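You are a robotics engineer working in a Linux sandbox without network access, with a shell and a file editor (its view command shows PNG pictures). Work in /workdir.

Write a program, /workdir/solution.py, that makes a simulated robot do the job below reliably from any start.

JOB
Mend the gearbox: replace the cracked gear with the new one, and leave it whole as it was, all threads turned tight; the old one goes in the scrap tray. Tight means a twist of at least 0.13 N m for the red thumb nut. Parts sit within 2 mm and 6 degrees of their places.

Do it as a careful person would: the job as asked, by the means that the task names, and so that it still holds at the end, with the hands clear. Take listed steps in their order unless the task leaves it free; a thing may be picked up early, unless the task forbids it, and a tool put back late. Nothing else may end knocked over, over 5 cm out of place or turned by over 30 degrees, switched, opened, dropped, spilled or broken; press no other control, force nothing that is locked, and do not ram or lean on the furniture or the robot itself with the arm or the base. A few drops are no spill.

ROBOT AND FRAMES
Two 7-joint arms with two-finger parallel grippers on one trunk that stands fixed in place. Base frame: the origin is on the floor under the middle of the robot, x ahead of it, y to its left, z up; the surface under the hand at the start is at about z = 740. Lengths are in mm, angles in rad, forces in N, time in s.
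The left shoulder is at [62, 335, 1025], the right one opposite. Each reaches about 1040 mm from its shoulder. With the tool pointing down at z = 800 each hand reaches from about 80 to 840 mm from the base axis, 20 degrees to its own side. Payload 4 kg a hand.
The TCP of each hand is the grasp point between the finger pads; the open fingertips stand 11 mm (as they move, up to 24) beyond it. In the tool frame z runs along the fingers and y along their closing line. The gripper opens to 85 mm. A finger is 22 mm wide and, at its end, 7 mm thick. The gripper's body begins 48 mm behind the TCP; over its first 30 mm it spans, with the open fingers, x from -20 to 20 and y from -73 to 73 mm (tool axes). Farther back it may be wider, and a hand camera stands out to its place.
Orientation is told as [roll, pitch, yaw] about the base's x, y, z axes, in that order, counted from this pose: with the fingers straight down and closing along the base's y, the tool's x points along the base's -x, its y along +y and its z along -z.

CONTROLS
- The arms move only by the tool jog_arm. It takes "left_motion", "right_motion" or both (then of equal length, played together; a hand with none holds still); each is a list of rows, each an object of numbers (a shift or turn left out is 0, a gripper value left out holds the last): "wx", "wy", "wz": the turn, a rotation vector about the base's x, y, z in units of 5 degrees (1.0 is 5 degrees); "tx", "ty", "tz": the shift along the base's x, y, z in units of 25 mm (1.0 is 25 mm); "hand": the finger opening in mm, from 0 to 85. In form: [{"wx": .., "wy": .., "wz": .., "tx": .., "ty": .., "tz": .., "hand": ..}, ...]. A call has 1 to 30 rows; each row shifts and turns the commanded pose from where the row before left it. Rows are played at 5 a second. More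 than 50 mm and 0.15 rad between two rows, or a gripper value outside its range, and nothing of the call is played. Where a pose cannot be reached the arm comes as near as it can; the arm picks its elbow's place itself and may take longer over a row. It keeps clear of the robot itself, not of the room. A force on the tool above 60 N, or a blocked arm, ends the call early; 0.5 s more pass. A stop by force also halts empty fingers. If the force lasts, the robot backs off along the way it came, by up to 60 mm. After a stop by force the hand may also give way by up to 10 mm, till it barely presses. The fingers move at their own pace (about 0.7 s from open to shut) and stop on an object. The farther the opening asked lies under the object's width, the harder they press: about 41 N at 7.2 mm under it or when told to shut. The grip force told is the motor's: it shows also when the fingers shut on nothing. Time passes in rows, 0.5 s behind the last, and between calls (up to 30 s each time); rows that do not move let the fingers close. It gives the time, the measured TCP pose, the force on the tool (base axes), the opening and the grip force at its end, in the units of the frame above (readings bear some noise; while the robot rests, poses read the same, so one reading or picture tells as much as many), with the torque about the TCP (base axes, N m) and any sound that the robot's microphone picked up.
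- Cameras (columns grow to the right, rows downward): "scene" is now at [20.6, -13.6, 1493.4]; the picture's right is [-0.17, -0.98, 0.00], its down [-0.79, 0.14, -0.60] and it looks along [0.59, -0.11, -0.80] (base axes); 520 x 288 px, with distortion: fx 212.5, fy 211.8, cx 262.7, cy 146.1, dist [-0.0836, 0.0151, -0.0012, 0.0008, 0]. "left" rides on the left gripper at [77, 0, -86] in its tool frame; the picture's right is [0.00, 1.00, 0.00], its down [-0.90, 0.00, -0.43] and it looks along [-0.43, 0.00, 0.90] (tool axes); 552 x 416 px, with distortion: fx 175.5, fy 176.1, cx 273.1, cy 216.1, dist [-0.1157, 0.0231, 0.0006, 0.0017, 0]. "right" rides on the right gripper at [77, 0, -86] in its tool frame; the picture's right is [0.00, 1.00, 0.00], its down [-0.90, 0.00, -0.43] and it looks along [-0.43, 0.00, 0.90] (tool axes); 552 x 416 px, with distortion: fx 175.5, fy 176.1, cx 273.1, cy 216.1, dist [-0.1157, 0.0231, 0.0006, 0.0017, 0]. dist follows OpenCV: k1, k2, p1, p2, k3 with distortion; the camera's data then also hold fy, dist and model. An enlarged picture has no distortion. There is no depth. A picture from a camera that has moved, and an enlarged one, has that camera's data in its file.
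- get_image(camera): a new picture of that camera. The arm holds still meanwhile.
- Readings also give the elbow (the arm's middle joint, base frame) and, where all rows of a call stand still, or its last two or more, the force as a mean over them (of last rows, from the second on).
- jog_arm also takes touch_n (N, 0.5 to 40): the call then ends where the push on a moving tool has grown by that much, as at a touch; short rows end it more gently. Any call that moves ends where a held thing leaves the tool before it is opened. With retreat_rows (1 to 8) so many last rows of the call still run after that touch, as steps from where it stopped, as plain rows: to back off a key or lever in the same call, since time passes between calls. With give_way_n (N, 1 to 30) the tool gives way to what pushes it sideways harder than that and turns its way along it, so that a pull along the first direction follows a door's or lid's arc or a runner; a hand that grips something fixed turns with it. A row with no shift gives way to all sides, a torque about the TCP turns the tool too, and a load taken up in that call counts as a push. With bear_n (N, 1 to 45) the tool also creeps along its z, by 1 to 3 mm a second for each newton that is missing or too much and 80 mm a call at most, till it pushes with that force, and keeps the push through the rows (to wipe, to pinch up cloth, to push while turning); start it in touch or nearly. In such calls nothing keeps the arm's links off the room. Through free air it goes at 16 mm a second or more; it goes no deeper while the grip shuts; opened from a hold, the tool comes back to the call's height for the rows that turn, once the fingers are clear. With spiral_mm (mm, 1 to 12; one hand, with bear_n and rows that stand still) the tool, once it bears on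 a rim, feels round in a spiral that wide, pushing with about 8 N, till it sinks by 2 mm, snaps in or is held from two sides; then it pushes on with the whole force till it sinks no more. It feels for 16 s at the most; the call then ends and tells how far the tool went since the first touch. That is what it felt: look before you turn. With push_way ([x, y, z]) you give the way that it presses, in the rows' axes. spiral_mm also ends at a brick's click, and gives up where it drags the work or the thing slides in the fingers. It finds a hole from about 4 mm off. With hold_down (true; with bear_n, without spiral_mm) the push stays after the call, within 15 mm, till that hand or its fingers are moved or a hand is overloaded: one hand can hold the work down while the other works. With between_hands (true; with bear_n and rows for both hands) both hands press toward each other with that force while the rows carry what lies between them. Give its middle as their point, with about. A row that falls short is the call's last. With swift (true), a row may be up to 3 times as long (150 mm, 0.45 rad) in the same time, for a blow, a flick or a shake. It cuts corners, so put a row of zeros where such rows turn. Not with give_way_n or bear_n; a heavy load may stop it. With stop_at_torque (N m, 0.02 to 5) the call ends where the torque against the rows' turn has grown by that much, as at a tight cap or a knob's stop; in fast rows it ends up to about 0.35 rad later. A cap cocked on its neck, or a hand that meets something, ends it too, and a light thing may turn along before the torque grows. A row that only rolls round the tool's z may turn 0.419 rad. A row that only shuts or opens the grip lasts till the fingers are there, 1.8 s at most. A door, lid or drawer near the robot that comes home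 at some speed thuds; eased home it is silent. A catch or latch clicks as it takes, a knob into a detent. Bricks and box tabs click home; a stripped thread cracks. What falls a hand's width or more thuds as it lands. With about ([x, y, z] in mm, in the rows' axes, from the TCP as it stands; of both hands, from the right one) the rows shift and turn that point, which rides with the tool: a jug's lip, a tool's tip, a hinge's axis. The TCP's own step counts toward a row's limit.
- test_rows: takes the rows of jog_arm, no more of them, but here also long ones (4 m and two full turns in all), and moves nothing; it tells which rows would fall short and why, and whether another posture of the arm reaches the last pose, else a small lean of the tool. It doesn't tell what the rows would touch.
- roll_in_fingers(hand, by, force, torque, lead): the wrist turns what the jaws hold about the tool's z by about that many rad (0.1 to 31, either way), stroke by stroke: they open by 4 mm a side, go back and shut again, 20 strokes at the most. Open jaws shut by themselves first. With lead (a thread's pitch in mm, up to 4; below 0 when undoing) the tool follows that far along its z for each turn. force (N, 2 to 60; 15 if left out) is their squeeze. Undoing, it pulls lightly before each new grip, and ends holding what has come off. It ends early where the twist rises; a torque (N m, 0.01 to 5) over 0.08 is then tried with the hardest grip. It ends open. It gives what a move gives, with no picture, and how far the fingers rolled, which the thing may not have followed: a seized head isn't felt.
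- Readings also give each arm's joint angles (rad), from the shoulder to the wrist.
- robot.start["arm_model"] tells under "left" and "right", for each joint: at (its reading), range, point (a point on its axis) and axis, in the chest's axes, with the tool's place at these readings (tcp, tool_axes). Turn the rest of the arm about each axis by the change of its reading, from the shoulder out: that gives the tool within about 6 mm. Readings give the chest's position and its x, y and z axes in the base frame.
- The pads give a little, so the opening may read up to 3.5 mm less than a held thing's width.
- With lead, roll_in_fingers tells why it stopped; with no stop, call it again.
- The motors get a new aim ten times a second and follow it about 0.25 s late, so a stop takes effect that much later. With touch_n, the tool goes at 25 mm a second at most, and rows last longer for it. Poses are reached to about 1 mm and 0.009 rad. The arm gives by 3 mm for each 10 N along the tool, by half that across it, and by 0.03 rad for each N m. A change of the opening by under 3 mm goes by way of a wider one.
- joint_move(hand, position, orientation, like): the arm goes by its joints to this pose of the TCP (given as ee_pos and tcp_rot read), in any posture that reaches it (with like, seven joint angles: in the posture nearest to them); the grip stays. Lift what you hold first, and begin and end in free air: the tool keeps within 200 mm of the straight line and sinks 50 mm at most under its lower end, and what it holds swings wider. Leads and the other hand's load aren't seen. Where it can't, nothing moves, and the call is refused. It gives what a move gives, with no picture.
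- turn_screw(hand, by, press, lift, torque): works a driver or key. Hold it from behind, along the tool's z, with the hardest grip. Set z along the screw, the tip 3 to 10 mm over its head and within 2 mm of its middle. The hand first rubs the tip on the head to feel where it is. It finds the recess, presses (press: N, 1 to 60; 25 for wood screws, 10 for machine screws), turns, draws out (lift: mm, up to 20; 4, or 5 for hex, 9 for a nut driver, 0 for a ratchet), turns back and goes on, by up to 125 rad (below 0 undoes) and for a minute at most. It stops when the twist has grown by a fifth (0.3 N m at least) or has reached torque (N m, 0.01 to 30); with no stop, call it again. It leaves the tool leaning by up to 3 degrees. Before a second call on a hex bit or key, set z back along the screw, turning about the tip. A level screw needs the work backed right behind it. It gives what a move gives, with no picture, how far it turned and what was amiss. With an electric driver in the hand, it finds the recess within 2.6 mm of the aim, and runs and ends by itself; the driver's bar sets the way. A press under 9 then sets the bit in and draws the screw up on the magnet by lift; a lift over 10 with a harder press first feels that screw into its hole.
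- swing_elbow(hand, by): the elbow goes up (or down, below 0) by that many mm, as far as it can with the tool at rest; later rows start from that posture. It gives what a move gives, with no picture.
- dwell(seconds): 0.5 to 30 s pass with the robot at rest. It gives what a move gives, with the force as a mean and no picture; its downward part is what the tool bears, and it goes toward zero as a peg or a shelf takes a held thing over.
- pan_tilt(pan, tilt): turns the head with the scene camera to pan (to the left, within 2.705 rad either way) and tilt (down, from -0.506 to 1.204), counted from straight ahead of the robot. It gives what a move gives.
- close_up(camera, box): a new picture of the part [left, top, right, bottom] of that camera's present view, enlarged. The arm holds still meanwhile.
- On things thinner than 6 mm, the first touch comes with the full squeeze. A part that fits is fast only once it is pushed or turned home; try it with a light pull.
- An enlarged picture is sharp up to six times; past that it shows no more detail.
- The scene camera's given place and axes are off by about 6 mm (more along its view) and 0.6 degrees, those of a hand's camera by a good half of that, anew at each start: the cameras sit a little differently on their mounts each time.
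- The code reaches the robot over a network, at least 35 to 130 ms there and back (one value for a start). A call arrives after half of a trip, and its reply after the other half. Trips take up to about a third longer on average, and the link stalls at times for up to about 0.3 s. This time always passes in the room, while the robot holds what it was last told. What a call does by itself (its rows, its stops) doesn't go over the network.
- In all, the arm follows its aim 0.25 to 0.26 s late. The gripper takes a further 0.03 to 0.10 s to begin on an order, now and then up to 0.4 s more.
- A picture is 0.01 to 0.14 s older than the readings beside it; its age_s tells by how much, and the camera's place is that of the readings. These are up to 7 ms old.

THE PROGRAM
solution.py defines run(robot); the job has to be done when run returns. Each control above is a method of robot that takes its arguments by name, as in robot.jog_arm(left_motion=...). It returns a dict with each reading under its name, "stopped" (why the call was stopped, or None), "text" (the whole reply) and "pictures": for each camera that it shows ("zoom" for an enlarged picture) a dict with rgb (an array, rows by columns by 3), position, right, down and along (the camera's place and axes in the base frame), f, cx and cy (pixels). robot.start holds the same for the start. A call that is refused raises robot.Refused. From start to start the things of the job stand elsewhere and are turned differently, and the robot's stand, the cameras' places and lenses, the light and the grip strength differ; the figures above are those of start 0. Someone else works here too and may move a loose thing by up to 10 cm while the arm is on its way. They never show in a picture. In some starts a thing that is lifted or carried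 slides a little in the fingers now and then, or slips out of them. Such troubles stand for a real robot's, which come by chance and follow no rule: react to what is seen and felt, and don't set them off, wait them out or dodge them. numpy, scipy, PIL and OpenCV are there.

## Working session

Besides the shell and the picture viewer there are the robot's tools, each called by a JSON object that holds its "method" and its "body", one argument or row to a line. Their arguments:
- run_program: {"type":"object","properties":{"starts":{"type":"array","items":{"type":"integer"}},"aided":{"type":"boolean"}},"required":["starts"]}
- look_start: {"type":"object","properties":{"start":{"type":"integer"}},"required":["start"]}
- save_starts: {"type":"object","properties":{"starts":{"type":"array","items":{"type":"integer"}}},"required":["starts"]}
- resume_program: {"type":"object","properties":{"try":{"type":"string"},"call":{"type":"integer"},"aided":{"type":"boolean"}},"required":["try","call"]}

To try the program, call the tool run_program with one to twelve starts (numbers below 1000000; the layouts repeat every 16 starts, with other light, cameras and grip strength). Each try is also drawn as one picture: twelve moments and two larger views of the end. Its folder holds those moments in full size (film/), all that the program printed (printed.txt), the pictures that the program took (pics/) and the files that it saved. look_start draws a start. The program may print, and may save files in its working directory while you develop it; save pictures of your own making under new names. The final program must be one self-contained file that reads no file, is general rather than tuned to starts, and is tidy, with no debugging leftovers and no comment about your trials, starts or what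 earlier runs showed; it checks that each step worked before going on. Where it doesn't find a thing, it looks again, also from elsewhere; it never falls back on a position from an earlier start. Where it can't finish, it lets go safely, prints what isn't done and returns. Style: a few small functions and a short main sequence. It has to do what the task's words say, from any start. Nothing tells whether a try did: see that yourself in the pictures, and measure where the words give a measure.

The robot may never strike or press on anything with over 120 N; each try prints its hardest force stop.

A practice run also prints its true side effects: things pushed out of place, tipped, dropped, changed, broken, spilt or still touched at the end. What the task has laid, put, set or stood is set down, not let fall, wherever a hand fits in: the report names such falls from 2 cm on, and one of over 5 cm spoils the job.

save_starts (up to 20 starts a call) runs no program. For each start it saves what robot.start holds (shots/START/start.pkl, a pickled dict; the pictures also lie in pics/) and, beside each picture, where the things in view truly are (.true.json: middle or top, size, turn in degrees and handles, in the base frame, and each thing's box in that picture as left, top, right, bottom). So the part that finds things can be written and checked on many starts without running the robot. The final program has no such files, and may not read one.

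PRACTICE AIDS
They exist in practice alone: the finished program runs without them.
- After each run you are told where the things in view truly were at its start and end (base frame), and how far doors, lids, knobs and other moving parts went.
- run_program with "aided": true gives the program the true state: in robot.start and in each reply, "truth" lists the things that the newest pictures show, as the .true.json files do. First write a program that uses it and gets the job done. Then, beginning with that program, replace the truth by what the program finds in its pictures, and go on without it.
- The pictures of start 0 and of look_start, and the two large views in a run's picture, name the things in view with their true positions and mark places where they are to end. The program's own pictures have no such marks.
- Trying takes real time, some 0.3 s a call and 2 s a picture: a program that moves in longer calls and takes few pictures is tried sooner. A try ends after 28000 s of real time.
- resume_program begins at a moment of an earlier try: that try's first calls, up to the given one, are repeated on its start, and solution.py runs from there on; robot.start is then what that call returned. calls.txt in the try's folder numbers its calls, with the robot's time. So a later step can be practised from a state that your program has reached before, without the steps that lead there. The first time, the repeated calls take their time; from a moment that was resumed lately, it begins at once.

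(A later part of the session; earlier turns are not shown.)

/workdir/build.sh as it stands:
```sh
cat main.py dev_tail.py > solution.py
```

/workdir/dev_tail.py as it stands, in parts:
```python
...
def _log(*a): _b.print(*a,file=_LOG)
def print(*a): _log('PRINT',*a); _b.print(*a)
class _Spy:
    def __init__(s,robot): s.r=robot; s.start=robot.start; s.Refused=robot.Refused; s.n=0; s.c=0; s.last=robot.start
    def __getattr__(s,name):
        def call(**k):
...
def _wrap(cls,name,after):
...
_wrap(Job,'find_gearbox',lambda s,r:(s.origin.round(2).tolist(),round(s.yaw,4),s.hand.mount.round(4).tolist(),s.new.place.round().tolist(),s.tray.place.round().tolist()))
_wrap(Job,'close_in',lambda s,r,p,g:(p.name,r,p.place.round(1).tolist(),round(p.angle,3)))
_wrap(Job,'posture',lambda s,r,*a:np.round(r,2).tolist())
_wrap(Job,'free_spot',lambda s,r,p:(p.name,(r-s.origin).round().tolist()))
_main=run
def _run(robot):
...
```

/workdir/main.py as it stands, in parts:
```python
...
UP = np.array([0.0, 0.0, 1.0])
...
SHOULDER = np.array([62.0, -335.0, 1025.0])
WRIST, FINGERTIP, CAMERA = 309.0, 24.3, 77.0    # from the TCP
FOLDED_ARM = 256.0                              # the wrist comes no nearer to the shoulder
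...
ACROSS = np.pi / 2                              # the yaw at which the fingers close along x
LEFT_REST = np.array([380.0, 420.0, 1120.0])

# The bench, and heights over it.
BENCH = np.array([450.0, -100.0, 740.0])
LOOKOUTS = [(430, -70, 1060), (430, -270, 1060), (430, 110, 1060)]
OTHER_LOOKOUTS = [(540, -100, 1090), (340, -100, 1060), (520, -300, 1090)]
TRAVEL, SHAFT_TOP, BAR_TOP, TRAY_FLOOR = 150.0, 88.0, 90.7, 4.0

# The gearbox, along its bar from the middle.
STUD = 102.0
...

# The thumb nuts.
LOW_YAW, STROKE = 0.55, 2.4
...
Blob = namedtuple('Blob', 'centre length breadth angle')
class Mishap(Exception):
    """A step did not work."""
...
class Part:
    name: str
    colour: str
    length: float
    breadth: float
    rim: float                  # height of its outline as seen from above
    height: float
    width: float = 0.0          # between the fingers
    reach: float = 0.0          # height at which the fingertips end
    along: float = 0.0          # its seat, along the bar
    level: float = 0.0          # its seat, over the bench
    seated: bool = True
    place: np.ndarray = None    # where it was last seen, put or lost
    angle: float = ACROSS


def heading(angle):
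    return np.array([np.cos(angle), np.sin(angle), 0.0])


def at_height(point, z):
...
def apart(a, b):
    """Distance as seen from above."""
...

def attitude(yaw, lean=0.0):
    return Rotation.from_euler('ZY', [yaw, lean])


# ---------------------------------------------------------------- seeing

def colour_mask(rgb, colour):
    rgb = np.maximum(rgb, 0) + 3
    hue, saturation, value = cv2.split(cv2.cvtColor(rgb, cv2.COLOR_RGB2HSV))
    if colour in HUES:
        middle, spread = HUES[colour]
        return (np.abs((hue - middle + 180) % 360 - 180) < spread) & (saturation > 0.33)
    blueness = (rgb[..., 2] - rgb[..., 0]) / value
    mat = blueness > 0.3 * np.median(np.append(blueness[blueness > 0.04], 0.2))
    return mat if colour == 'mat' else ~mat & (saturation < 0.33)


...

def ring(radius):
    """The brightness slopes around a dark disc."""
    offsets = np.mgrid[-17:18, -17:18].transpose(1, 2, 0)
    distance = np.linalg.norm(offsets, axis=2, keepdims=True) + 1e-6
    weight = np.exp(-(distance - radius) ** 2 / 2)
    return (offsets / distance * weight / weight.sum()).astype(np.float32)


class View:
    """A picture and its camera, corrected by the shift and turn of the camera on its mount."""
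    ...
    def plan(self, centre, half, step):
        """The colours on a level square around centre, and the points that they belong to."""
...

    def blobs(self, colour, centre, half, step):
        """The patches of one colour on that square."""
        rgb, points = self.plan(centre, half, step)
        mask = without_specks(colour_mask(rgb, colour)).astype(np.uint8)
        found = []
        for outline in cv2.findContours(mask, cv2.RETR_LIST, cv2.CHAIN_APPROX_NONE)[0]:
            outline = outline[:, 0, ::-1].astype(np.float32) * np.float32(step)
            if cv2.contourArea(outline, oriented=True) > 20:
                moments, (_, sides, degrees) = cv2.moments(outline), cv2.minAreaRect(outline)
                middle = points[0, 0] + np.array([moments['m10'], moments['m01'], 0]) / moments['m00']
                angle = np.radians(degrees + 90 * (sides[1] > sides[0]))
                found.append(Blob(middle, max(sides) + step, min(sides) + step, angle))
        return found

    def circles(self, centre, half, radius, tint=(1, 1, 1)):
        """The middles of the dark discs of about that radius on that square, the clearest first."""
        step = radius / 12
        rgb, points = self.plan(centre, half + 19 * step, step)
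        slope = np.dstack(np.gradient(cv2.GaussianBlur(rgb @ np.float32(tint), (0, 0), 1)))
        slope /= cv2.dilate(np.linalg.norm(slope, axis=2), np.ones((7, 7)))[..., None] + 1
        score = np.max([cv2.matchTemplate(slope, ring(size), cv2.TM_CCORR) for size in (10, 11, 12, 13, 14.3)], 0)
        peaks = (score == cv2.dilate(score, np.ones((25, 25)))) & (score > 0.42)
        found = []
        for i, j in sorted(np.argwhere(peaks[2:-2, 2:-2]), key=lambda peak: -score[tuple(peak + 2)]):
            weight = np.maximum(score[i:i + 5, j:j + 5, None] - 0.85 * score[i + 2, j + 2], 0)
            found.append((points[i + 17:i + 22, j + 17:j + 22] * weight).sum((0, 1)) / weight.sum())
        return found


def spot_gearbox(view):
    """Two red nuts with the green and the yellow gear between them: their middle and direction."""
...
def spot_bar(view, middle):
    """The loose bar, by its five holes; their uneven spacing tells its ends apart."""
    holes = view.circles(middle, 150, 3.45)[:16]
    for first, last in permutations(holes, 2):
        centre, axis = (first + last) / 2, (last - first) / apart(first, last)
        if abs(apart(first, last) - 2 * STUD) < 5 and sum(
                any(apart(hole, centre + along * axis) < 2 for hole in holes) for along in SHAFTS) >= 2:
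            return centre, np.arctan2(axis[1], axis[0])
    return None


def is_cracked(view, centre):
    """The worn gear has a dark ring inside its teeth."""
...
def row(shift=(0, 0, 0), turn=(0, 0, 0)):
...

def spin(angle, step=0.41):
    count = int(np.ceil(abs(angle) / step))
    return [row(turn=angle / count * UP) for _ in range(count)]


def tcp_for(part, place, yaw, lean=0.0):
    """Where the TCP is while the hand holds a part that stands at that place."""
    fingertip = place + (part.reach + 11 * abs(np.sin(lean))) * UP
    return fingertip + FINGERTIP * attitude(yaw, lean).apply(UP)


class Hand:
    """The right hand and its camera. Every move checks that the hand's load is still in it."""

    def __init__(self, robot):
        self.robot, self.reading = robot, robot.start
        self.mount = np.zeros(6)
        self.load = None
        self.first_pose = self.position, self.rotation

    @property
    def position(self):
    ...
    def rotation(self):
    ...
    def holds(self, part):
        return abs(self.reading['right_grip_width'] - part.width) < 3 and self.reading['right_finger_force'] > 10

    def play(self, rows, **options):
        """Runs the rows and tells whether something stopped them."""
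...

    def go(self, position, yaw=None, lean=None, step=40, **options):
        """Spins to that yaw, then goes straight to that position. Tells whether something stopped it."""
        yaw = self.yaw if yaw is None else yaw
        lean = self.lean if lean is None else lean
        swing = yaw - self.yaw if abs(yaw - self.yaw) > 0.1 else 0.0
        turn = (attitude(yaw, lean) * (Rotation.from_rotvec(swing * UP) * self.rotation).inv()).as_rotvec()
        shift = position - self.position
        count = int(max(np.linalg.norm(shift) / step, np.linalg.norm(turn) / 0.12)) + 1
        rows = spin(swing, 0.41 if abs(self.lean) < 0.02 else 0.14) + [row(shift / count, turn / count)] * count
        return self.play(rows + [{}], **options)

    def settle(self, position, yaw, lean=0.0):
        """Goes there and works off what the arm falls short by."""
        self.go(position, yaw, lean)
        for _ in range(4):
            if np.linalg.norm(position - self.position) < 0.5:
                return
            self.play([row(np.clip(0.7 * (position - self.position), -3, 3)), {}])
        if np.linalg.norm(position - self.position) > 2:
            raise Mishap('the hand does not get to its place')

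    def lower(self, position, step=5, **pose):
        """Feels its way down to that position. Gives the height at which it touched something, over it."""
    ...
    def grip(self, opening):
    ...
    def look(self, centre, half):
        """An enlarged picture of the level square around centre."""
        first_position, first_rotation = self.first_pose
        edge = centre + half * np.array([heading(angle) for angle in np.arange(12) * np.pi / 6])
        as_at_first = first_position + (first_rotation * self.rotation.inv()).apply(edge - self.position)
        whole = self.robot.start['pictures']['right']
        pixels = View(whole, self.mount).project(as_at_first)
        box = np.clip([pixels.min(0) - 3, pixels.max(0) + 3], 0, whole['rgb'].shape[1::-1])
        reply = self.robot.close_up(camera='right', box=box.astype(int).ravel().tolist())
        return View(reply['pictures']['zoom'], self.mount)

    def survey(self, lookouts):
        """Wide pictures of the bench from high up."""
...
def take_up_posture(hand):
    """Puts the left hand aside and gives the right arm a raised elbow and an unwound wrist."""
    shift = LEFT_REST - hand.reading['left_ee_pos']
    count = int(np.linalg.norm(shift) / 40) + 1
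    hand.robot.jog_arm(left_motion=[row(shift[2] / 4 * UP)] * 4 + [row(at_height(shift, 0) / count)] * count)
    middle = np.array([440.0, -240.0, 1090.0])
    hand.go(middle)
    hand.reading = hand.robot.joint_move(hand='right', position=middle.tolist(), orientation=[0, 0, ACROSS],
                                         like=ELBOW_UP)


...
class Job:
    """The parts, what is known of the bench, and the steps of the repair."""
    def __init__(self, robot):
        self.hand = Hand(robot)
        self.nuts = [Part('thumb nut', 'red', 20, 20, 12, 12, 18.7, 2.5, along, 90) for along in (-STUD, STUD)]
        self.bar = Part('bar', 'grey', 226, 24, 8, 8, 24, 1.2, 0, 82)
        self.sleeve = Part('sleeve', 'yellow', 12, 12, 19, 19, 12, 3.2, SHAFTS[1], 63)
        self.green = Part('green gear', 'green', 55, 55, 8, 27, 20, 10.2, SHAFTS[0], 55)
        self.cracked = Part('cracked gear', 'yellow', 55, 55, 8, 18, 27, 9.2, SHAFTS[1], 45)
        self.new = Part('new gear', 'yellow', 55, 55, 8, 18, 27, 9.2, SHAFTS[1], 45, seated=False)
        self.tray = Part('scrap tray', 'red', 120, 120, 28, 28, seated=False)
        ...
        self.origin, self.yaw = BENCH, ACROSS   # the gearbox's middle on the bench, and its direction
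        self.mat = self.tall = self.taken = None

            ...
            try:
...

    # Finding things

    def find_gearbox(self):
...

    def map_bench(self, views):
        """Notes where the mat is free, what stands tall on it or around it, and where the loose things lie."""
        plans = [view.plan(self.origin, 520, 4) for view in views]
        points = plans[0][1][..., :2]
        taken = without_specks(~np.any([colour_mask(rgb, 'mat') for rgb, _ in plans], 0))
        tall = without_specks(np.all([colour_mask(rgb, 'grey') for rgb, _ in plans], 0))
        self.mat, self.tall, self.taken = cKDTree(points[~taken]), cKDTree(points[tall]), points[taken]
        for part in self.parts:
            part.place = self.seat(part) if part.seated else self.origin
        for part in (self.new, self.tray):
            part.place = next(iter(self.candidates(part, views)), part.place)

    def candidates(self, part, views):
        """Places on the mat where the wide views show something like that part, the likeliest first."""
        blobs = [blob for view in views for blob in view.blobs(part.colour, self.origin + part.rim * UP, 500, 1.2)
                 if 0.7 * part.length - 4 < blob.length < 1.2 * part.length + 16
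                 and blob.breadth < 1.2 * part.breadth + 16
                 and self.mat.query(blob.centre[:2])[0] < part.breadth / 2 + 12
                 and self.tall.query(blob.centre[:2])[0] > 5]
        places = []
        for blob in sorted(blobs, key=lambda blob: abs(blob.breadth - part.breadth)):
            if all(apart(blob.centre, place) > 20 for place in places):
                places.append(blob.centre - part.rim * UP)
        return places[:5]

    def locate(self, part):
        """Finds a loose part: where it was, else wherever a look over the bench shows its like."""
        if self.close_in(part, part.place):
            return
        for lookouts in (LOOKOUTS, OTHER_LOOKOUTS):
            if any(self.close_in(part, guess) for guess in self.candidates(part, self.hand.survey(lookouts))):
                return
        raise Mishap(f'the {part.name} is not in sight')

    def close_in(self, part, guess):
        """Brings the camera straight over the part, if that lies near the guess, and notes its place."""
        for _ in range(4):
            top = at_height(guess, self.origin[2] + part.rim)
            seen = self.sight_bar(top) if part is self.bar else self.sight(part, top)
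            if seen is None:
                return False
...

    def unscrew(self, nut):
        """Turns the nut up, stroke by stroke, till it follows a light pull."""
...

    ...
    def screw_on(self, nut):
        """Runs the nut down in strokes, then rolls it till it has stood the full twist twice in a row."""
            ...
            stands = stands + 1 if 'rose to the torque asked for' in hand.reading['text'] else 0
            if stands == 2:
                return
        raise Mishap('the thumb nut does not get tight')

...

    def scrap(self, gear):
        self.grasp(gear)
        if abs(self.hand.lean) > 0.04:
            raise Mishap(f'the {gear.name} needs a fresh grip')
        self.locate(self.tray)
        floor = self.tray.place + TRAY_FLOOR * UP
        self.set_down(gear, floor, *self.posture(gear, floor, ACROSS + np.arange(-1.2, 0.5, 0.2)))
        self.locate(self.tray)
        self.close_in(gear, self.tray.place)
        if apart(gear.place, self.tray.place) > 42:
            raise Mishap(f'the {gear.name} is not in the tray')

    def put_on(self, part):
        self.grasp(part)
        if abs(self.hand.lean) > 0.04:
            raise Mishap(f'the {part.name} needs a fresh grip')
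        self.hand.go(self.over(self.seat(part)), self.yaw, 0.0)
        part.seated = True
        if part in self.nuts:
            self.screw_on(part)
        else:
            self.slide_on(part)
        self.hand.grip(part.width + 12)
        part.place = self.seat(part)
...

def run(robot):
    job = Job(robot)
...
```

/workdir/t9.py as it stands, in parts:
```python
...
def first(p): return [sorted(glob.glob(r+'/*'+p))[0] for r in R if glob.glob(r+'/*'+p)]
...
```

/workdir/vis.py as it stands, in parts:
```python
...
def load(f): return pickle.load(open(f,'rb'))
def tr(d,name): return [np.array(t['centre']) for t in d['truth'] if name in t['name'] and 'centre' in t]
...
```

View /workdir/m3.png

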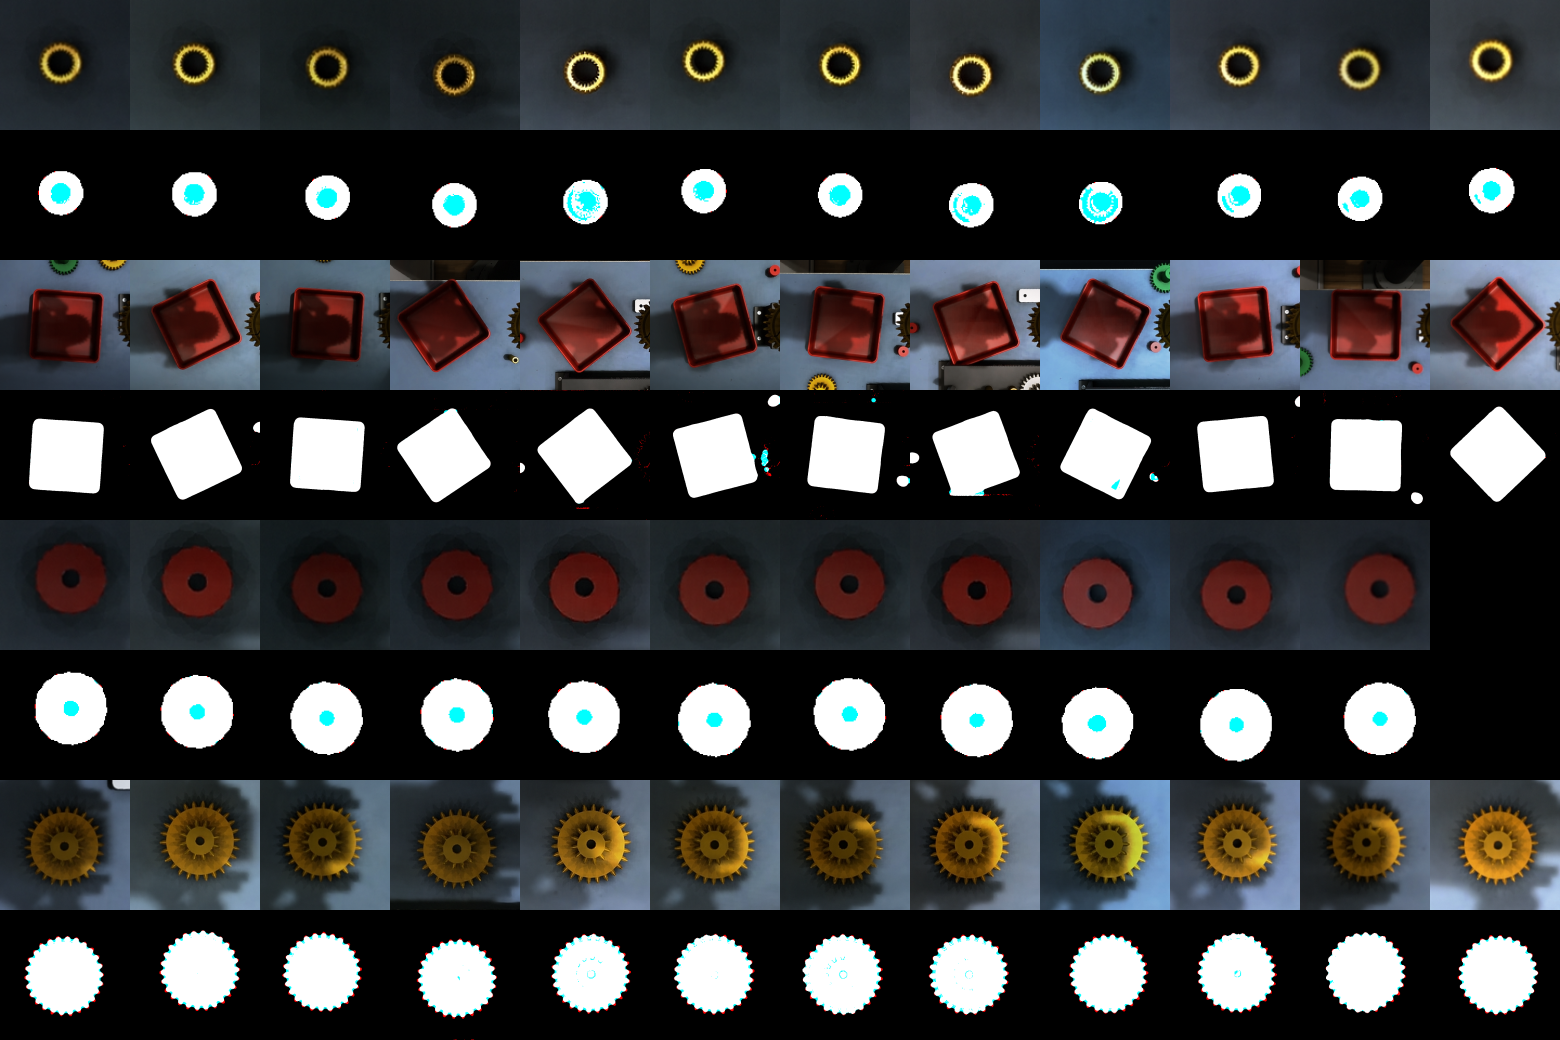

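```bash
cd /workdir; cp main.py main_v2.py; python3 - <<'EOF'
s=open('main.py').read()
def rep(a,b,cnt=1):
    global s
    assert s.count(a)==cnt,(s.count(a),a)
    s=s.replace(a,b)
def between(a,b,new):
    global s
    i=s.index(a); j=s.index(b,i); s=s[:i]+new+s[j:]

rep("""LEFT_REST = np.array([380.0, 420.0, 1120.0])
""","""LEFT_REST = np.array([380.0, 420.0, 1120.0])
# The fingers, their links, the gripper, the wrist and the camera, as boxes that reach back to the arm:
# the middle and half the size along x, half the size along the closing line, and the front end.
HAND_BOXES = np.array([[0, 13, 9, -24], [0, 17, 30, 14], [0, 22, 54, 32], [0, 44, 34, 76], [-72, 32, 18, 62]])
""")
between("# The gearbox, along its bar","# The thumb nuts.",'''# The gearbox: along its bar from the middle, aside from that toward the robot, and up from the bench.
STUD = 102.0
SHAFTS = np.array([-42.6, -4.4, 33.8])
DECK = np.array([116.0, 36.0, 35.0])            # the top corner of the plate, which stands on legs
# The outlines of what stays on it, as (along, length, breadth, height): the deck, the white gear, the posts.
FIXTURES = [(0, 232, 72, 30), (0, 232, 72, 35), (SHAFTS[2], 55, 55, 45),
            *((along, 12, 12, height) for along in (-STUD, *SHAFTS, STUD) for height in (60, 90))]

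''')
between("    seated: bool = True","def heading",'''    seated: bool = True         # it is to be felt for on its seat first
    place: np.ndarray = None    # where it was last seen, put or lost
    angle: float = ACROSS       # of its length; of its bore if it is toppled
    toppled: bool = False

    @property
    def small(self):
        return self.length < 25


''')
rep('''def attitude(yaw, lean=0.0):
    return Rotation.from_euler('ZY', [yaw, lean])
''','''def attitude(yaw, lean=0.0):
    return Rotation.from_euler('ZY', [yaw, lean])


def outline(length, breadth, angle=0.0):
    """Points round a level shape. The small things of the job are round and the large ones square."""
    points = np.array([heading(turn) for turn in np.arange(72) * np.pi / 36])
    if length > 100:
        points /= np.abs(points).max(1, keepdims=True)
    return attitude(angle).apply(points * [length / 2, breadth / 2, 0])
''')
between("    blueness = (rgb[..., 2]","def ring(",'''    blueness = np.uint8(100 * np.clip(np.log(rgb[..., 2] / rgb[..., 0]) + 0.3, 0, 1)) * (value > 25)
    mat = blueness > cv2.threshold(blueness[blueness > 0], 0, 1, cv2.THRESH_OTSU)[0]
    return mat if colour == 'mat' else ~mat & (saturation < 0.33)


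def morph(mask, operation, size):
    disc = cv2.getStructuringElement(cv2.MORPH_ELLIPSE, (size, size))
    return cv2.morphologyEx(mask.astype(np.uint8), operation, disc)


def contours(mask):
    return cv2.findContours(mask, cv2.RETR_EXTERNAL, cv2.CHAIN_APPROX_NONE)[0]


def solid(mask, grain):
    """The mask without its cracks, holes and specks."""
    mask = morph(mask, cv2.MORPH_CLOSE, grain)
    return morph(cv2.drawContours(mask, contours(mask), -1, 1, cv2.FILLED), cv2.MORPH_OPEN, grain)


''')
between("    def blobs(self","    def circles(",'''    def blobs(self, colour, centre, half, step, grain=0):
        """The patches of one colour on that square; with a grain, as solid shapes."""
        rgb, points = self.plan(centre, half, step)
        mask = colour_mask(rgb, colour)
        mask = solid(mask, grain) if grain else morph(mask, cv2.MORPH_OPEN, 3)
        found = []
        for edge in cv2.findContours(mask, cv2.RETR_LIST, cv2.CHAIN_APPROX_NONE)[0]:
            edge = edge[:, 0, ::-1].astype(np.float32) * np.float32(step)
            if cv2.contourArea(edge, oriented=True) > 20:
                moments, (_, sides, degrees) = cv2.moments(edge), cv2.minAreaRect(edge)
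                middle = points[0, 0] + np.array([moments['m10'], moments['m01'], 0]) / moments['m00']
                angle = np.radians(degrees + 90 * (sides[1] > sides[0]))
                found.append(Blob(middle, max(sides) + step, min(sides) + step, angle))
        return found

''')
rep('''def spin(angle, step=0.41):
''','''def spin(angle, step=0.25):
    """Rows that turn the hand about the vertical, so slowly that the elbow need not swing out to help."""
''')
between("def tcp_for(","class Hand:",'''def tcp_for(part, place, yaw, lean=0.0):
    """Where the TCP is while the hand holds a part that rests at that place."""
    height = (1.2 if part.toppled else part.reach) + 11 * abs(np.sin(lean))
    fingertip = place + height * UP - 5 * np.sin(lean) * heading(yaw)
    return fingertip + FINGERTIP * attitude(yaw, lean).apply(UP)


def crowding(obstacles, tcp, turn, opening):
    """How deeply the obstacles would reach into the hand."""
    x, y, z = turn.apply(obstacles - tcp, inverse=True).T[..., None]
    middle, half_x, half_y, front = HAND_BOXES.T
    depth = np.min([half_x - np.abs(x - middle), half_y + opening / 2 - np.abs(y), z - front], 0)
    return depth.max(0, initial=0).sum()


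''')
rep('''        return abs(self.reading['right_grip_width'] - part.width) < 3 and self.reading['right_finger_force'] > 10
''','''        widths = np.array([part.width, part.height if part.toppled else part.width])
        return np.abs(widths - self.reading['right_grip_width']).min() < 3 and self.reading['right_finger_force'] > 10
''')
between("    def go(self, position","    def settle(",'''    def turns_to(self, yaw, lean):
        """The angle to spin by first, and the turn that is left after that."""
        swing = yaw - self.yaw if abs(yaw - self.yaw) > 0.1 else 0.0
        return swing, (attitude(yaw, lean) * (attitude(swing) * self.rotation).inv()).as_rotvec()

    def go(self, position, yaw=None, lean=None, step=40, **options):
        """Spins to that yaw, then goes straight to that position. Tells whether something stopped it."""
        swing, turn = self.turns_to(self.yaw if yaw is None else yaw, self.lean if lean is None else lean)
        shift = position - self.position
        count = int(max(np.linalg.norm(shift) / step, np.linalg.norm(turn) / 0.12)) + 1
        rows = spin(swing, 0.25 if abs(self.lean) < 0.02 else 0.12) + [row(shift / count, turn / count)] * count
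        return self.play(rows + [{}], **options)

    def can_go(self, positions, yaw, lean):
        swing, turn = self.turns_to(yaw, lean)
        first, *others = np.diff([self.position, *positions], axis=0)
        rows = spin(swing) + [row(first, turn)] + [row(shift) for shift in others]
        return 'every row is in reach' in self.robot.test_rows(right_motion=rows)['text']

''')
rep('''        edge = centre + half * np.array([heading(angle) for angle in np.arange(12) * np.pi / 6])
''','''        edge = centre + half * outline(2, 2)
''')
rep('''    middle = np.array([440.0, -240.0, 1090.0])
''','''    hand.reading = hand.robot.swing_elbow(hand='right', by=60)
    middle = np.array([440.0, -240.0, 1090.0])
''')
between("        self.mat = self.tall = self.taken = None","    # Finding things",'''        self.taken = self.walls = None          # where the mat is not free, and what stands tall around it
        self.tilt = 0.0                         # the lean at which the hand's load is to be set down

    def seat(self, part):
        return self.origin + part.along * heading(self.yaw) + part.level * UP

    def local(self, points):
        """Along, aside and up, in the gearbox's axes."""
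        return attitude(-self.yaw).apply(points - self.origin).T

    def over(self, point):
        return at_height(point, self.origin[2] + TRAVEL)

    def rise(self):
        """Lifts the hand to its travelling height; from the edge of the deck it first draws away."""
        hand = self.hand
        along, aside, height = self.local(hand.position - FINGERTIP * hand.rotation.apply(UP))
        overlap = DECK[1] + max(hand.load.breadth / 2 + 4 if hand.load else 0, 16) - abs(aside)
        if overlap > 0 and height < DECK[2] - 5 and abs(along) < DECK[0]:
            away = np.sign(aside) * overlap * heading(self.yaw + ACROSS)
            hand.go(hand.position + away + 2 * UP, step=5, touch_n=4)
        if hand.position[2] < self.over(self.origin)[2] - 3:
            hand.go(self.over(hand.position), step=15)

    def attempt(self, step, *parts):
        """Does a step; after a mishap it frees the hand and begins the step anew."""
        for tries_left in range(9, -1, -1):
            try:
                return step(*parts)
            except Mishap as mishap:
                print(mishap)
                self.free_hand()
                if not tries_left:
                    raise

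    def free_hand(self):
        """Puts down whatever the hand holds, at worst right where it is, and lifts the hand clear."""
        hand = self.hand
        for tries_left in range(3, -1, -1):
            try:
                if hand.load and tries_left:
                    self.park(hand.load)
                elif hand.load:
                    hand.load.place = at_height(hand.position, self.origin[2])
                    hand.lower(hand.load.place)
            except Mishap as mishap:
                print(mishap)
        hand.grip(np.clip(hand.reading['right_grip_width'] + 8, 26, 45))
        self.rise()

''')
between("    def map_bench(","    def unscrew(",'''    def map_bench(self, views):
        """Notes where the mat is free, what stands behind it and to its right, and where the loose things lie."""
        plans = [view.plan(self.origin, 520, 4) for view in views]
        points = plans[0][1].reshape(-1, 3)
        mat = np.any([morph(colour_mask(rgb, 'mat'), cv2.MORPH_OPEN, 3) for rgb, _ in plans], 0)
        border, taken = morph(mat, cv2.MORPH_GRADIENT, 3).ravel(), morph(~mat, cv2.MORPH_OPEN, 3).ravel() > 0
        self.taken = cKDTree(points[taken])
        for part in self.parts:
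            part.place, part.angle = self.seat(part), self.yaw
        for part in (self.new, self.tray):
            for blob in self.candidates(part, views)[:1]:
                part.place, part.angle = blob.centre - part.rim * UP, blob.angle
                taken &= np.abs(attitude(-part.angle).apply(points - part.place)).max(1) > part.length / 2 + 10
        along, aside, _ = self.local(points)
        feet = points[taken & (border > 0) & ((aside < -52) | (along < -390))][::2]
        self.taken = cKDTree(points[taken])
        self.walls = np.vstack([feet + height * UP for height in (30, 120, 220)])

    def candidates(self, part, views):
        """What the wide views show on the mat that is something like that part, the likeliest first."""
        around = (0.7 * part.length + 12) * outline(2, 2) - part.rim * UP
        blobs = [blob for view in views for blob in view.blobs(part.colour, self.origin + part.rim * UP, 500, 1.2)
                 if 0.7 * part.length - 4 < blob.length < 1.2 * part.length + 16
                 and blob.breadth < 1.2 * part.breadth + 16
                 and np.mean(self.taken.query(blob.centre + around)[0] > 3) > 0.4]
        found = []
        for blob in sorted(blobs, key=lambda blob: abs(blob.breadth - part.breadth) + apart(blob.centre, part.place) / 60):
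            if all(apart(blob.centre, other.centre) > 20 for other in found):
                found.append(blob)
        return found[:4]

    def guesses(self, part):
        """Where to look for a part: where it was, where a look over the bench shows its like, and on the deck."""
        yield part.place
        yield from (blob.centre for blob in self.candidates(part, self.hand.survey(LOOKOUTS)))
        yield from (self.origin + along * heading(self.yaw) for along in (-80, 0, 80) if part.small)
        yield from (blob.centre for blob in self.candidates(part, self.hand.survey(OTHER_LOOKOUTS)))

    def locate(self, part):
        if not any(self.close_in(part, guess) for guess in self.guesses(part)) and not self.peek(part):
            raise Mishap(f'the {part.name} is not in sight')

    def close_in(self, part, guess):
        """Brings the camera straight over the part, if that lies near the guess, and notes how it lies."""
        for _ in range(4):
            on_deck = part.small and np.all(np.abs(self.local(guess))[:2] < DECK[:2])
            top = at_height(guess, self.origin[2] + on_deck * DECK[2] + part.rim)
            blob = self.sight_bar(top) if part is self.bar else self.sight(part, top)
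            if blob is None:
                return False
            guess = blob.centre - part.rim * UP
            if apart(guess, top) < 8:
                part.place, part.toppled = guess, part.small and blob.length > 1.3 * blob.breadth
                part.angle = blob.angle + ACROSS * (part.toppled and part.height < part.breadth)
                return True
        return False

    def sight(self, part, top):
        self.hand.go(self.over(top + CAMERA * heading(ACROSS)), ACROSS, 0.0)
        half = part.length / 2 + 50
        view = self.hand.look(top, half)
        shapes = [(part.breadth, part.length)] + part.small * [sorted((part.breadth, part.height))]
        blobs = view.blobs(part.colour, top, half, part.breadth / 40, grain=9)
        for blob in sorted(blobs, key=lambda blob: apart(blob.centre, top)):
            misfit = np.abs(np.subtract(shapes, (blob.breadth, blob.length))).max(1).min()
            if misfit < 2 + 0.06 * part.length + 0.25 * apart(blob.centre, top) and (
                    part not in (self.new, self.cracked) or is_cracked(view, blob.centre) == (part is self.cracked)):
                return blob
        return None

    def sight_bar(self, top):
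        self.hand.go(self.over(top + 45 * heading(ACROSS)) + 40 * UP, ACROSS, 0.0)
        return spot_bar(self.hand.look(top, 150), top)

    def peek(self, part):
        """Looks in under the deck from the front, and notes the part's place if it is there."""
        front, axis = heading(self.yaw + ACROSS), heading(self.yaw)
        edge = self.origin + DECK[1] * front + 7 * UP
        lookout = edge + 110 * front + 52 * axis + 65 * UP
        self.hand.go(self.over(lookout), self.yaw, 0.0)
        self.hand.lower(lookout)
        blobs = [blob for centre in (edge - 48 * axis, edge + 48 * axis)
                 for blob in self.hand.look(centre, 70).blobs(part.colour, centre, 70, 0.4, grain=9)
                 if abs((blob.centre - edge) @ front) < 24 and 0.7 * part.length < blob.length < part.length + 24]
        self.rise()
        if blobs:
            part.place = max(blobs, key=lambda blob: blob.length * blob.breadth).centre - 7 * UP
            part.toppled, part.angle = part.small, self.yaw + ACROSS
        return bool(blobs)

    # Planning

    def obstacles(self, part):
        """Points on everything that the hand must keep off while it handles that part."""
        fixtures = [self.origin + along * heading(self.yaw) + height * UP + outline(length, breadth, self.yaw)
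                    for along, length, breadth, height in FIXTURES]
        others = [other.place + other.height * UP + outline(other.length, other.breadth, other.angle)
                  for other in self.parts if other is not part]
        return np.vstack([self.walls, *fixtures, *others])

    def way_in(self, part, place, yaw, lean):
        """The TCP's way to the part: down from above, and for the last bit along the fingers."""
        tcp = tcp_for(part, place, yaw, lean)
        near = tcp + 35 * attitude(yaw, lean).apply(UP)
        return self.over(near), near, tcp

    def choose(self, part, options):
        """Of the (cost, place, yaw, lean), the best that leaves the hand room and that the arm can reach."""
        def total(option):
            cost, place, yaw, lean = option
            tcp, turn = tcp_for(part, place, yaw, lean), attitude(yaw, lean)
            stretch = np.linalg.norm(tcp + WRIST * turn.apply(UP) - SHOULDER)
            strain = 20 * max(FOLDED_ARM - stretch, 0) + abs(lean) * max(stretch - 600, 0) + 10 * abs(yaw - ACROSS)
            return cost + strain + 60 * crowding(obstacles, tcp, turn, part.width + 14)

        obstacles = self.obstacles(part)
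        for _, *pose in sorted(options, key=total)[:150]:
            if self.hand.can_go(self.way_in(part, *pose), *pose[1:]):
                return pose
        raise Mishap(f'the arm finds no way with the {part.name}')

    def grips(self, part, place):
        """The ways to hold the part there. A toppled one is best taken from the side and leaning back."""
        def cost(yaw, lean):
            skew = abs(np.sin(yaw - part.angle)) + abs(np.sin(2 * (yaw - part.angle)))
            return 150 * skew + 200 * abs(lean + 0.42) if part.toppled else 200 * abs(lean)

        yaws = part.angle + np.arange(-2 * np.pi, 2 * np.pi, 2 * np.pi if part is self.bar else np.pi / 16)
        return [(cost(yaw, lean), place, yaw, lean) for yaw in yaws if 0 < yaw < 3.6 for lean in np.arange(-8, 20) * 0.06]

    def free_spots(self, part):
        """Places on the mat with room for the part, at the least cost if near its seat and well clear of all else."""
        spots = self.origin + np.mgrid[-240:-89:10, -360:360:15, 0:1].reshape(3, -1).T
        spots = spots[np.hypot(*(spots - SHOULDER).T[:2]) > 345]
        edges = spots[:, None] + outline(part.length, part.breadth, self.yaw)
        others = [at_height(other.place, self.origin[2]) + scale * outline(other.length, other.breadth, other.angle)
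                  for other in self.parts if other is not part or part.toppled for scale in (1, 0.67, 0.33)]
        wide, room = (tree.query(edges)[0].min(1) for tree in (self.taken, cKDTree(np.vstack(others))))
        costs = 0.15 * np.linalg.norm(spots - self.seat(part), axis=1) - wide - 4 * np.minimum(room, 32)
        return [(costs[index], spots[index]) for index in np.flatnonzero(np.minimum(wide, room) > 15)]

    # Handling

    def grasp(self, part):
        """Takes the part from its seat or from wherever it lies, and lifts it. Tells whether the grip is square."""
        hand, place, yaw, lean = self.hand, self.seat(part), self.yaw, 0.0
        if not part.seated:
            self.locate(part)
            place, yaw, lean = self.choose(part, self.grips(part, part.place))
        above, near, tcp = self.way_in(part, place, yaw, lean)
        hand.grip(part.width + 14)
        if hand.go(above, yaw, lean, **({} if part.seated else {'touch_n': 6})) or hand.lower(near, yaw=yaw, lean=lean):
            raise Mishap(f'the way to the {part.name} is blocked')
        short = hand.lower(tcp, yaw=yaw, lean=lean)
        hand.settle(tcp + (near - tcp) * (short + 1.5 if short else 0) / (near - tcp)[2], yaw, lean)
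        hand.grip(0)
        if not hand.holds(part):
            part.seated = False
            raise Mishap(f'the fingers missed the {part.name}')
        if part.seated and part in self.nuts:
            self.unscrew(part)
        hand.load, self.tilt = part, lean + ACROSS * (part.toppled and lean < -0.33)
        self.rise()
        return not (lean or part.toppled or short > 1)

    def take(self, part):
        if not self.grasp(part):
            raise Mishap(f'the {part.name} needs a fresh grip')

    def set_down(self, part, place, yaw, lean):
        hand, tcp = self.hand, tcp_for(part, place, yaw, lean)
        hand.go(self.over(tcp), yaw, lean)
        short = hand.lower(tcp + 12 * UP, yaw=yaw, lean=lean)
        if short:
            self.taken = cKDTree(np.vstack([self.taken.data, place]))
            raise Mishap(f'something is in the way of the {part.name}')
        hand.lower(tcp - 6 * UP, step=3, yaw=yaw, lean=lean)
        hand.grip(part.width + 14)
        part.place, part.angle, part.seated = place, yaw, False
        self.rise()

    def park(self, part):
        """Sets the held part down on a free spot, upright if the grip allows."""
        self.rise()
        yaws = np.arange(0.6, 3, 0.3) if self.tilt and part is not self.bar else [self.yaw]
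        options = [(cost, spot, yaw, self.tilt) for cost, spot in self.free_spots(part) for yaw in yaws]
        self.set_down(part, *self.choose(part, options))

    def slide_on(self, part):
        """Lowers the held part onto its seat, feeling for the shaft and rocking it till its teeth mesh."""
        hand, tcp = self.hand, tcp_for(part, self.seat(part), self.yaw)
        rock = 0.015 if part is self.bar else 0.3
        hand.settle(tcp + (SHAFT_TOP - part.level + (20 if part is self.bar else 12)) * UP, self.yaw)
        for angle in (rock, -2 * rock, 2 * rock, -2 * rock, rock, None):
            hand.lower(at_height(hand.position, tcp[2] - 7), step=3)
            gap = hand.position[2] - tcp[2]
            if -5 < gap < 1.5:
                return
            if angle is None or gap < 0:
                break
            if gap > SHAFT_TOP - part.level - 3:
                hand.play([{}] * 3, bear_n=6, spiral_mm=3)
            else:
                hand.play(spin(angle, 0.03), bear_n=4)
        raise Mishap(f'the {part.name} does not go down to its seat')

    def regrip(self, nut, yaw, turned):
        """Opens, swings round to that yaw, and gives the rows that grip the nut, undone that far, squarely."""
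        hand = self.hand
        hand.play([{'hand': 29.0}] + spin(yaw - hand.yaw))
        tcp = tcp_for(nut, self.seat(nut), yaw) + turned / (2 * np.pi) * UP
        level = (attitude(hand.yaw) * hand.rotation.inv()).as_rotvec()
        return [row(0.5 * (tcp - hand.position), 0.3 * level), {'hand': 0.0}]

''')
rep('''            return centre, np.arctan2(axis[1], axis[0])
''','''            return Blob(centre, 2 * STUD, 0, np.arctan2(axis[1], axis[0]))
''')
rep('''            if stands == 2:
                return
''','''            if stands == 3 or stands == 2 and hand.reading['fingers rolled'] < 0.3:
                return
''')
between("    def scrap(self","def run(",'''    def scrap(self, gear):
        self.take(gear)
        self.locate(self.tray)
        self.set_down(gear, *self.choose(gear, self.grips(gear, self.tray.place + TRAY_FLOOR * UP)))
        self.locate(self.tray)
        self.close_in(gear, self.tray.place)
        if apart(gear.place, self.tray.place) > 42:
            raise Mishap(f'the {gear.name} is not in the tray')

    def put_on(self, part):
        self.take(part)
        part.seated = True
        self.hand.go(self.over(self.seat(part)), self.yaw, 0.0)
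        if part in self.nuts:
            self.screw_on(part)
        else:
            self.slide_on(part)
        self.hand.grip(part.width + 12)
        part.place, part.angle = self.seat(part), self.yaw
        self.rise()


''')
open('main.py','w').write(s)
EOF
python3 -c "import main"; wc -l main.py; awk 'length>120' main.py
```

```text
814 main.py
        for blob in sorted(blobs, key=lambda blob: abs(blob.breadth - part.breadth) + apart(blob.centre, part.place) / 60):
        return [(cost(yaw, lean), place, yaw, lean) for yaw in yaws if 0 < yaw < 3.6 for lean in np.arange(-8, 20) * 0.06]
```

```bash
cd /workdir; cat > ed.py <<'EOF'
class Ed:
    def __init__(s,f='main.py'): s.f=f; s.s=open(f).read()
    def rep(s,a,b,cnt=1):
        assert s.s.count(a)==cnt,(s.s.count(a),a); s.s=s.s.replace(a,b)
    def between(s,a,b,new):
        i=s.s.index(a); j=s.s.index(b,i); s.s=s.s[:i]+new+s.s[j:]
    def save(s): open(s.f,'w').write(s.s)
EOF
python3 - <<'EOF'
from ed import Ed
e=Ed()
e.rep(""".min() < 3 and self.reading['right_finger_force'] > 10
""",""".min() < 3
""")
e.rep("""        hand.grip(np.clip(hand.reading['right_grip_width'] + 8, 26, 45))""","""        hand.grip(np.clip(hand.reading['right_grip_width'] + 8, 26, 85))""")
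e.rep("""        if hand.position[2] < self.over(self.origin)[2] - 3:
            hand.go(self.over(hand.position), step=15)
""","""        if hand.position[2] < self.origin[2] + TRAVEL - 3:
            hand.go(self.over(hand.position), step=15)
        if abs(hand.lean) > 0.1 and not hand.load:
            hand.go(hand.position, lean=0.0)
""")
e.rep("""            raise Mishap(f'the {part.name} is not in sight')""","""            part.seated = True
            raise Mishap(f'the {part.name} is not in sight')""")
e.rep("""        hand.settle(tcp + (near - tcp) * (short + 1.5 if short else 0) / (near - tcp)[2], yaw, lean)
""","""        hand.settle(tcp + (short > 1) * (short + 1.5) * (near - tcp) / (near - tcp)[2], yaw, lean)
""")
e.rep("""        found = []
        for blob in sorted(blobs, key=lambda blob: abs(blob.breadth - part.breadth) + apart(blob.centre, part.place) / 60):
""","""        blobs.sort(key=lambda blob: abs(blob.breadth - part.breadth) + apart(blob.centre, part.place) / 60)
        found = []
        for blob in blobs:
""")
e.rep("""        return [(cost(yaw, lean), place, yaw, lean) for yaw in yaws if 0 < yaw < 3.6 for lean in np.arange(-8, 20) * 0.06]
""","""        leans = np.arange(-8, 20) * 0.06
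        return [(cost(yaw, lean), place, yaw, lean) for yaw in yaws if -0.05 < yaw < 3.6 for lean in leans]
""")
e.save()
e=Ed('dev_tail.py')
e.rep("""            else:
                s.last=r""","""            elif name=='test_rows':
                _log(s.c,'TEST',r['text'][:110].replace('\\n',' '))
            else:
                s.last=r""")
e.rep("""round(p.angle,3)))""","""round(p.angle,3),p.toppled))
_wrap(Job,'peek',lambda s,r,p:(p.name,r,p.place.round(1).tolist()))""")
e.between("_wrap(Job,'posture'","_main=run","""_wrap(Job,'choose',lambda s,r,p,o:(p.name,s.local(r[0]).round().tolist(),np.round(r[1:],2).tolist(),'crowd',round(crowding(s.obstacles(p),tcp_for(p,*r),attitude(*r[1:]),p.width+14),1)))
""")
e.save()
EOF
cat > t13.py <<'EOF'
import glob,sys,time,json
from main import *
import main
from vis import load
from PIL import Image, ImageDraw
np.set_printoptions(precision=1,suppress=True,linewidth=220)
class R: start={'right_ee_pos':[400,-100,890],'right_tcp_rot':[0,0,1.57]}
def job_for(r):
    fs=sorted(glob.glob(r+'/*find_gearbox-survey*'))[:3]; last=load(sorted(glob.glob(r+'/*.pkl'))[-1])
    j=Job(R); j.origin,j.yaw=last['origin'],last['yaw']; j.hand.mount=last['mount']; j.hand.can_go=lambda *a:True
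    raw=[View(load(f)['pic'],np.zeros(6)) for f in fs]
    j.spots=[spot_gearbox(v) is not None for v in raw]
    j.map_bench([View(v.picture,last['mount']) for v in raw]); return j
def truth(r):
    d=json.load(open('shots/%d/pics/000_scene.true.json'%(int(r.split('start')[1])%16))); d=d if isinstance(d,list) else d['things']
    return {t['name']:np.array(t['centre']) for t in d if 'centre' in t}
if __name__=='__main__':
    ims=[]
    for r in sorted(glob.glob('runs/016*'))+sorted(glob.glob('runs/012*')):
        t0=time.time(); j=job_for(r); T=truth(r); t1=time.time()
        out=[]
        for p in (*j.nuts,j.bar,j.sleeve,j.green):
            pl,y,l=j.choose(p,[(c,s,j.yaw,0) for c,s in j.free_spots(p)]); p.place=pl; out.append(j.local(pl)[:2].round().astype(int).tolist())
        t2=time.time()
        g=j.choose(j.new,j.grips(j.new,j.new.place)); tr=j.choose(j.cracked,j.grips(j.cracked,j.tray.place+4*UP))
        print(r[5:],j.spots,'err %.0f %.0f'%(apart(j.new.place,T['new gear']),apart(j.tray.place,T['scrap tray'])),out,np.round(g[1:],2).tolist(),np.round(tr[1:],2).tolist(),len(j.walls),'%.1f %.1f'%(t1-t0,t2-t1))
        im=Image.new('RGB',(400,330),'white'); d=ImageDraw.Draw(im)
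        def dots(P,c):
            a,s,_=j.local(P)
            for x,y in zip(200-a/2.3,190+s/2.3): d.point((x,y),c)
        dots(j.taken.data,'grey'); dots(j.obstacles(None),'red'); ims.append(im)
    m=Image.new('RGB',(1600,1320))
    for k,i in enumerate(ims): m.paste(i,(400*(k%4),330*(k//4)))
    m.save('m1.png')
EOF
python3 t13.py
```

```text
016_start32 [True, True, False] err 1 3 [[-270, 91], [195, 120], [30, 140], [-225, 110], [-315, 141]] [1.57, 0.0] [1.57, 0.0] 942 3.0 2.8
016_start33 [True, True, False] err 3 3 [[-15, 140], [195, 130], [120, 190], [45, 140], [120, 120]] [1.57, 0.0] [1.57, 0.0] 777 2.4 1.1
016_start34 [True, True, False] err 3 2 [[-75, 140], [195, 130], [60, 190], [0, 140], [75, 120]] [1.57, 0.0] [0.78, 0.0] 828 2.7 1.6
016_start35 [True, True, False] err 1 17 [[-75, 140], [195, 130], [60, 190], [-15, 140], [90, 120]] [0.79, 0.0] [1.57, 0.0] 867 2.9 1.9
016_start36 [True, True, False] err 3 2 [[45, 140], [210, 110], [105, 200], [105, 140], [150, 90]] [2.16, -0.12] [1.57, 0.0] 942 3.1 1.4
016_start37 [True, True, False] err 2 3 [[-180, 130], [210, 110], [0, 140], [165, 130], [210, 180]] [1.57, 0.0] [1.57, 0.0] 960 3.1 2.6
016_start38 [True, True, False] err 2 4 [[-285, 109], [195, 120], [30, 140], [75, 90], [240, 170]] [1.57, 0.0] [1.57, 0.0] 846 2.8 1.7
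016_start39 [True, True, False] err 3 2 [[45, 140], [195, 130], [120, 200], [105, 140], [-180, 90]] [1.57, 0.0] [1.57, 0.0] 768 2.8 1.6
016_start40 [False, False, False] err 2 2 [[45, 140], [105, 150], [105, 210], [15, 100], [90, 90]] [1.57, 0.0] [1.57, 0.0] 882 2.8 0.9
016_start41 [True, True, False] err 2 3 [[-75, 140], [195, 130], [45, 90], [0, 140], [75, 160]] [1.57, 0.0] [1.57, 0.0] 912 3.0 2.0
016_start42 [True, True, False] err 1 2 [[-270, 100], [195, 130], [105, 190], [-225, 120], [30, 120]] [1.57, 0.0] [1.57, 0.0] 879 2.8 2.1
016_start43 [False, False, False] err 1 3 [[195, 130], [135, 140], [45, 90], [75, 140], [255, 90]] [1.57, 0.0] [1.57, 0.0] 792 2.7 1.3
012_start16 [True, True, False] err 2 2 [[-270, 90], [195, 130], [30, 140], [-225, 120], [-315, 150]] [1.57, 0.0] [1.57, 0.0] 957 2.7 2.1
012_start20 [True, True, False] err 3 2 [[45, 140], [195, 130], [105, 200], [105, 140], [255, 90]] [2.16, -0.12] [1.57, 0.0] 939 2.0 0.9
012_start22 [True, True, False] err 3 4 [[-285, 110], [210, 120], [30, 140], [180, 160], [255, 170]] [1.57, 0.0] [1.57, 0.0] 828 2.5 1.5
012_start27 [False, True, False] err 4 4 [[75, 140], [195, 130], [45, 90], [135, 140], [255, 90]] [1.56, 0.0] [1.57, 0.0] 789 2.7 1.5
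```

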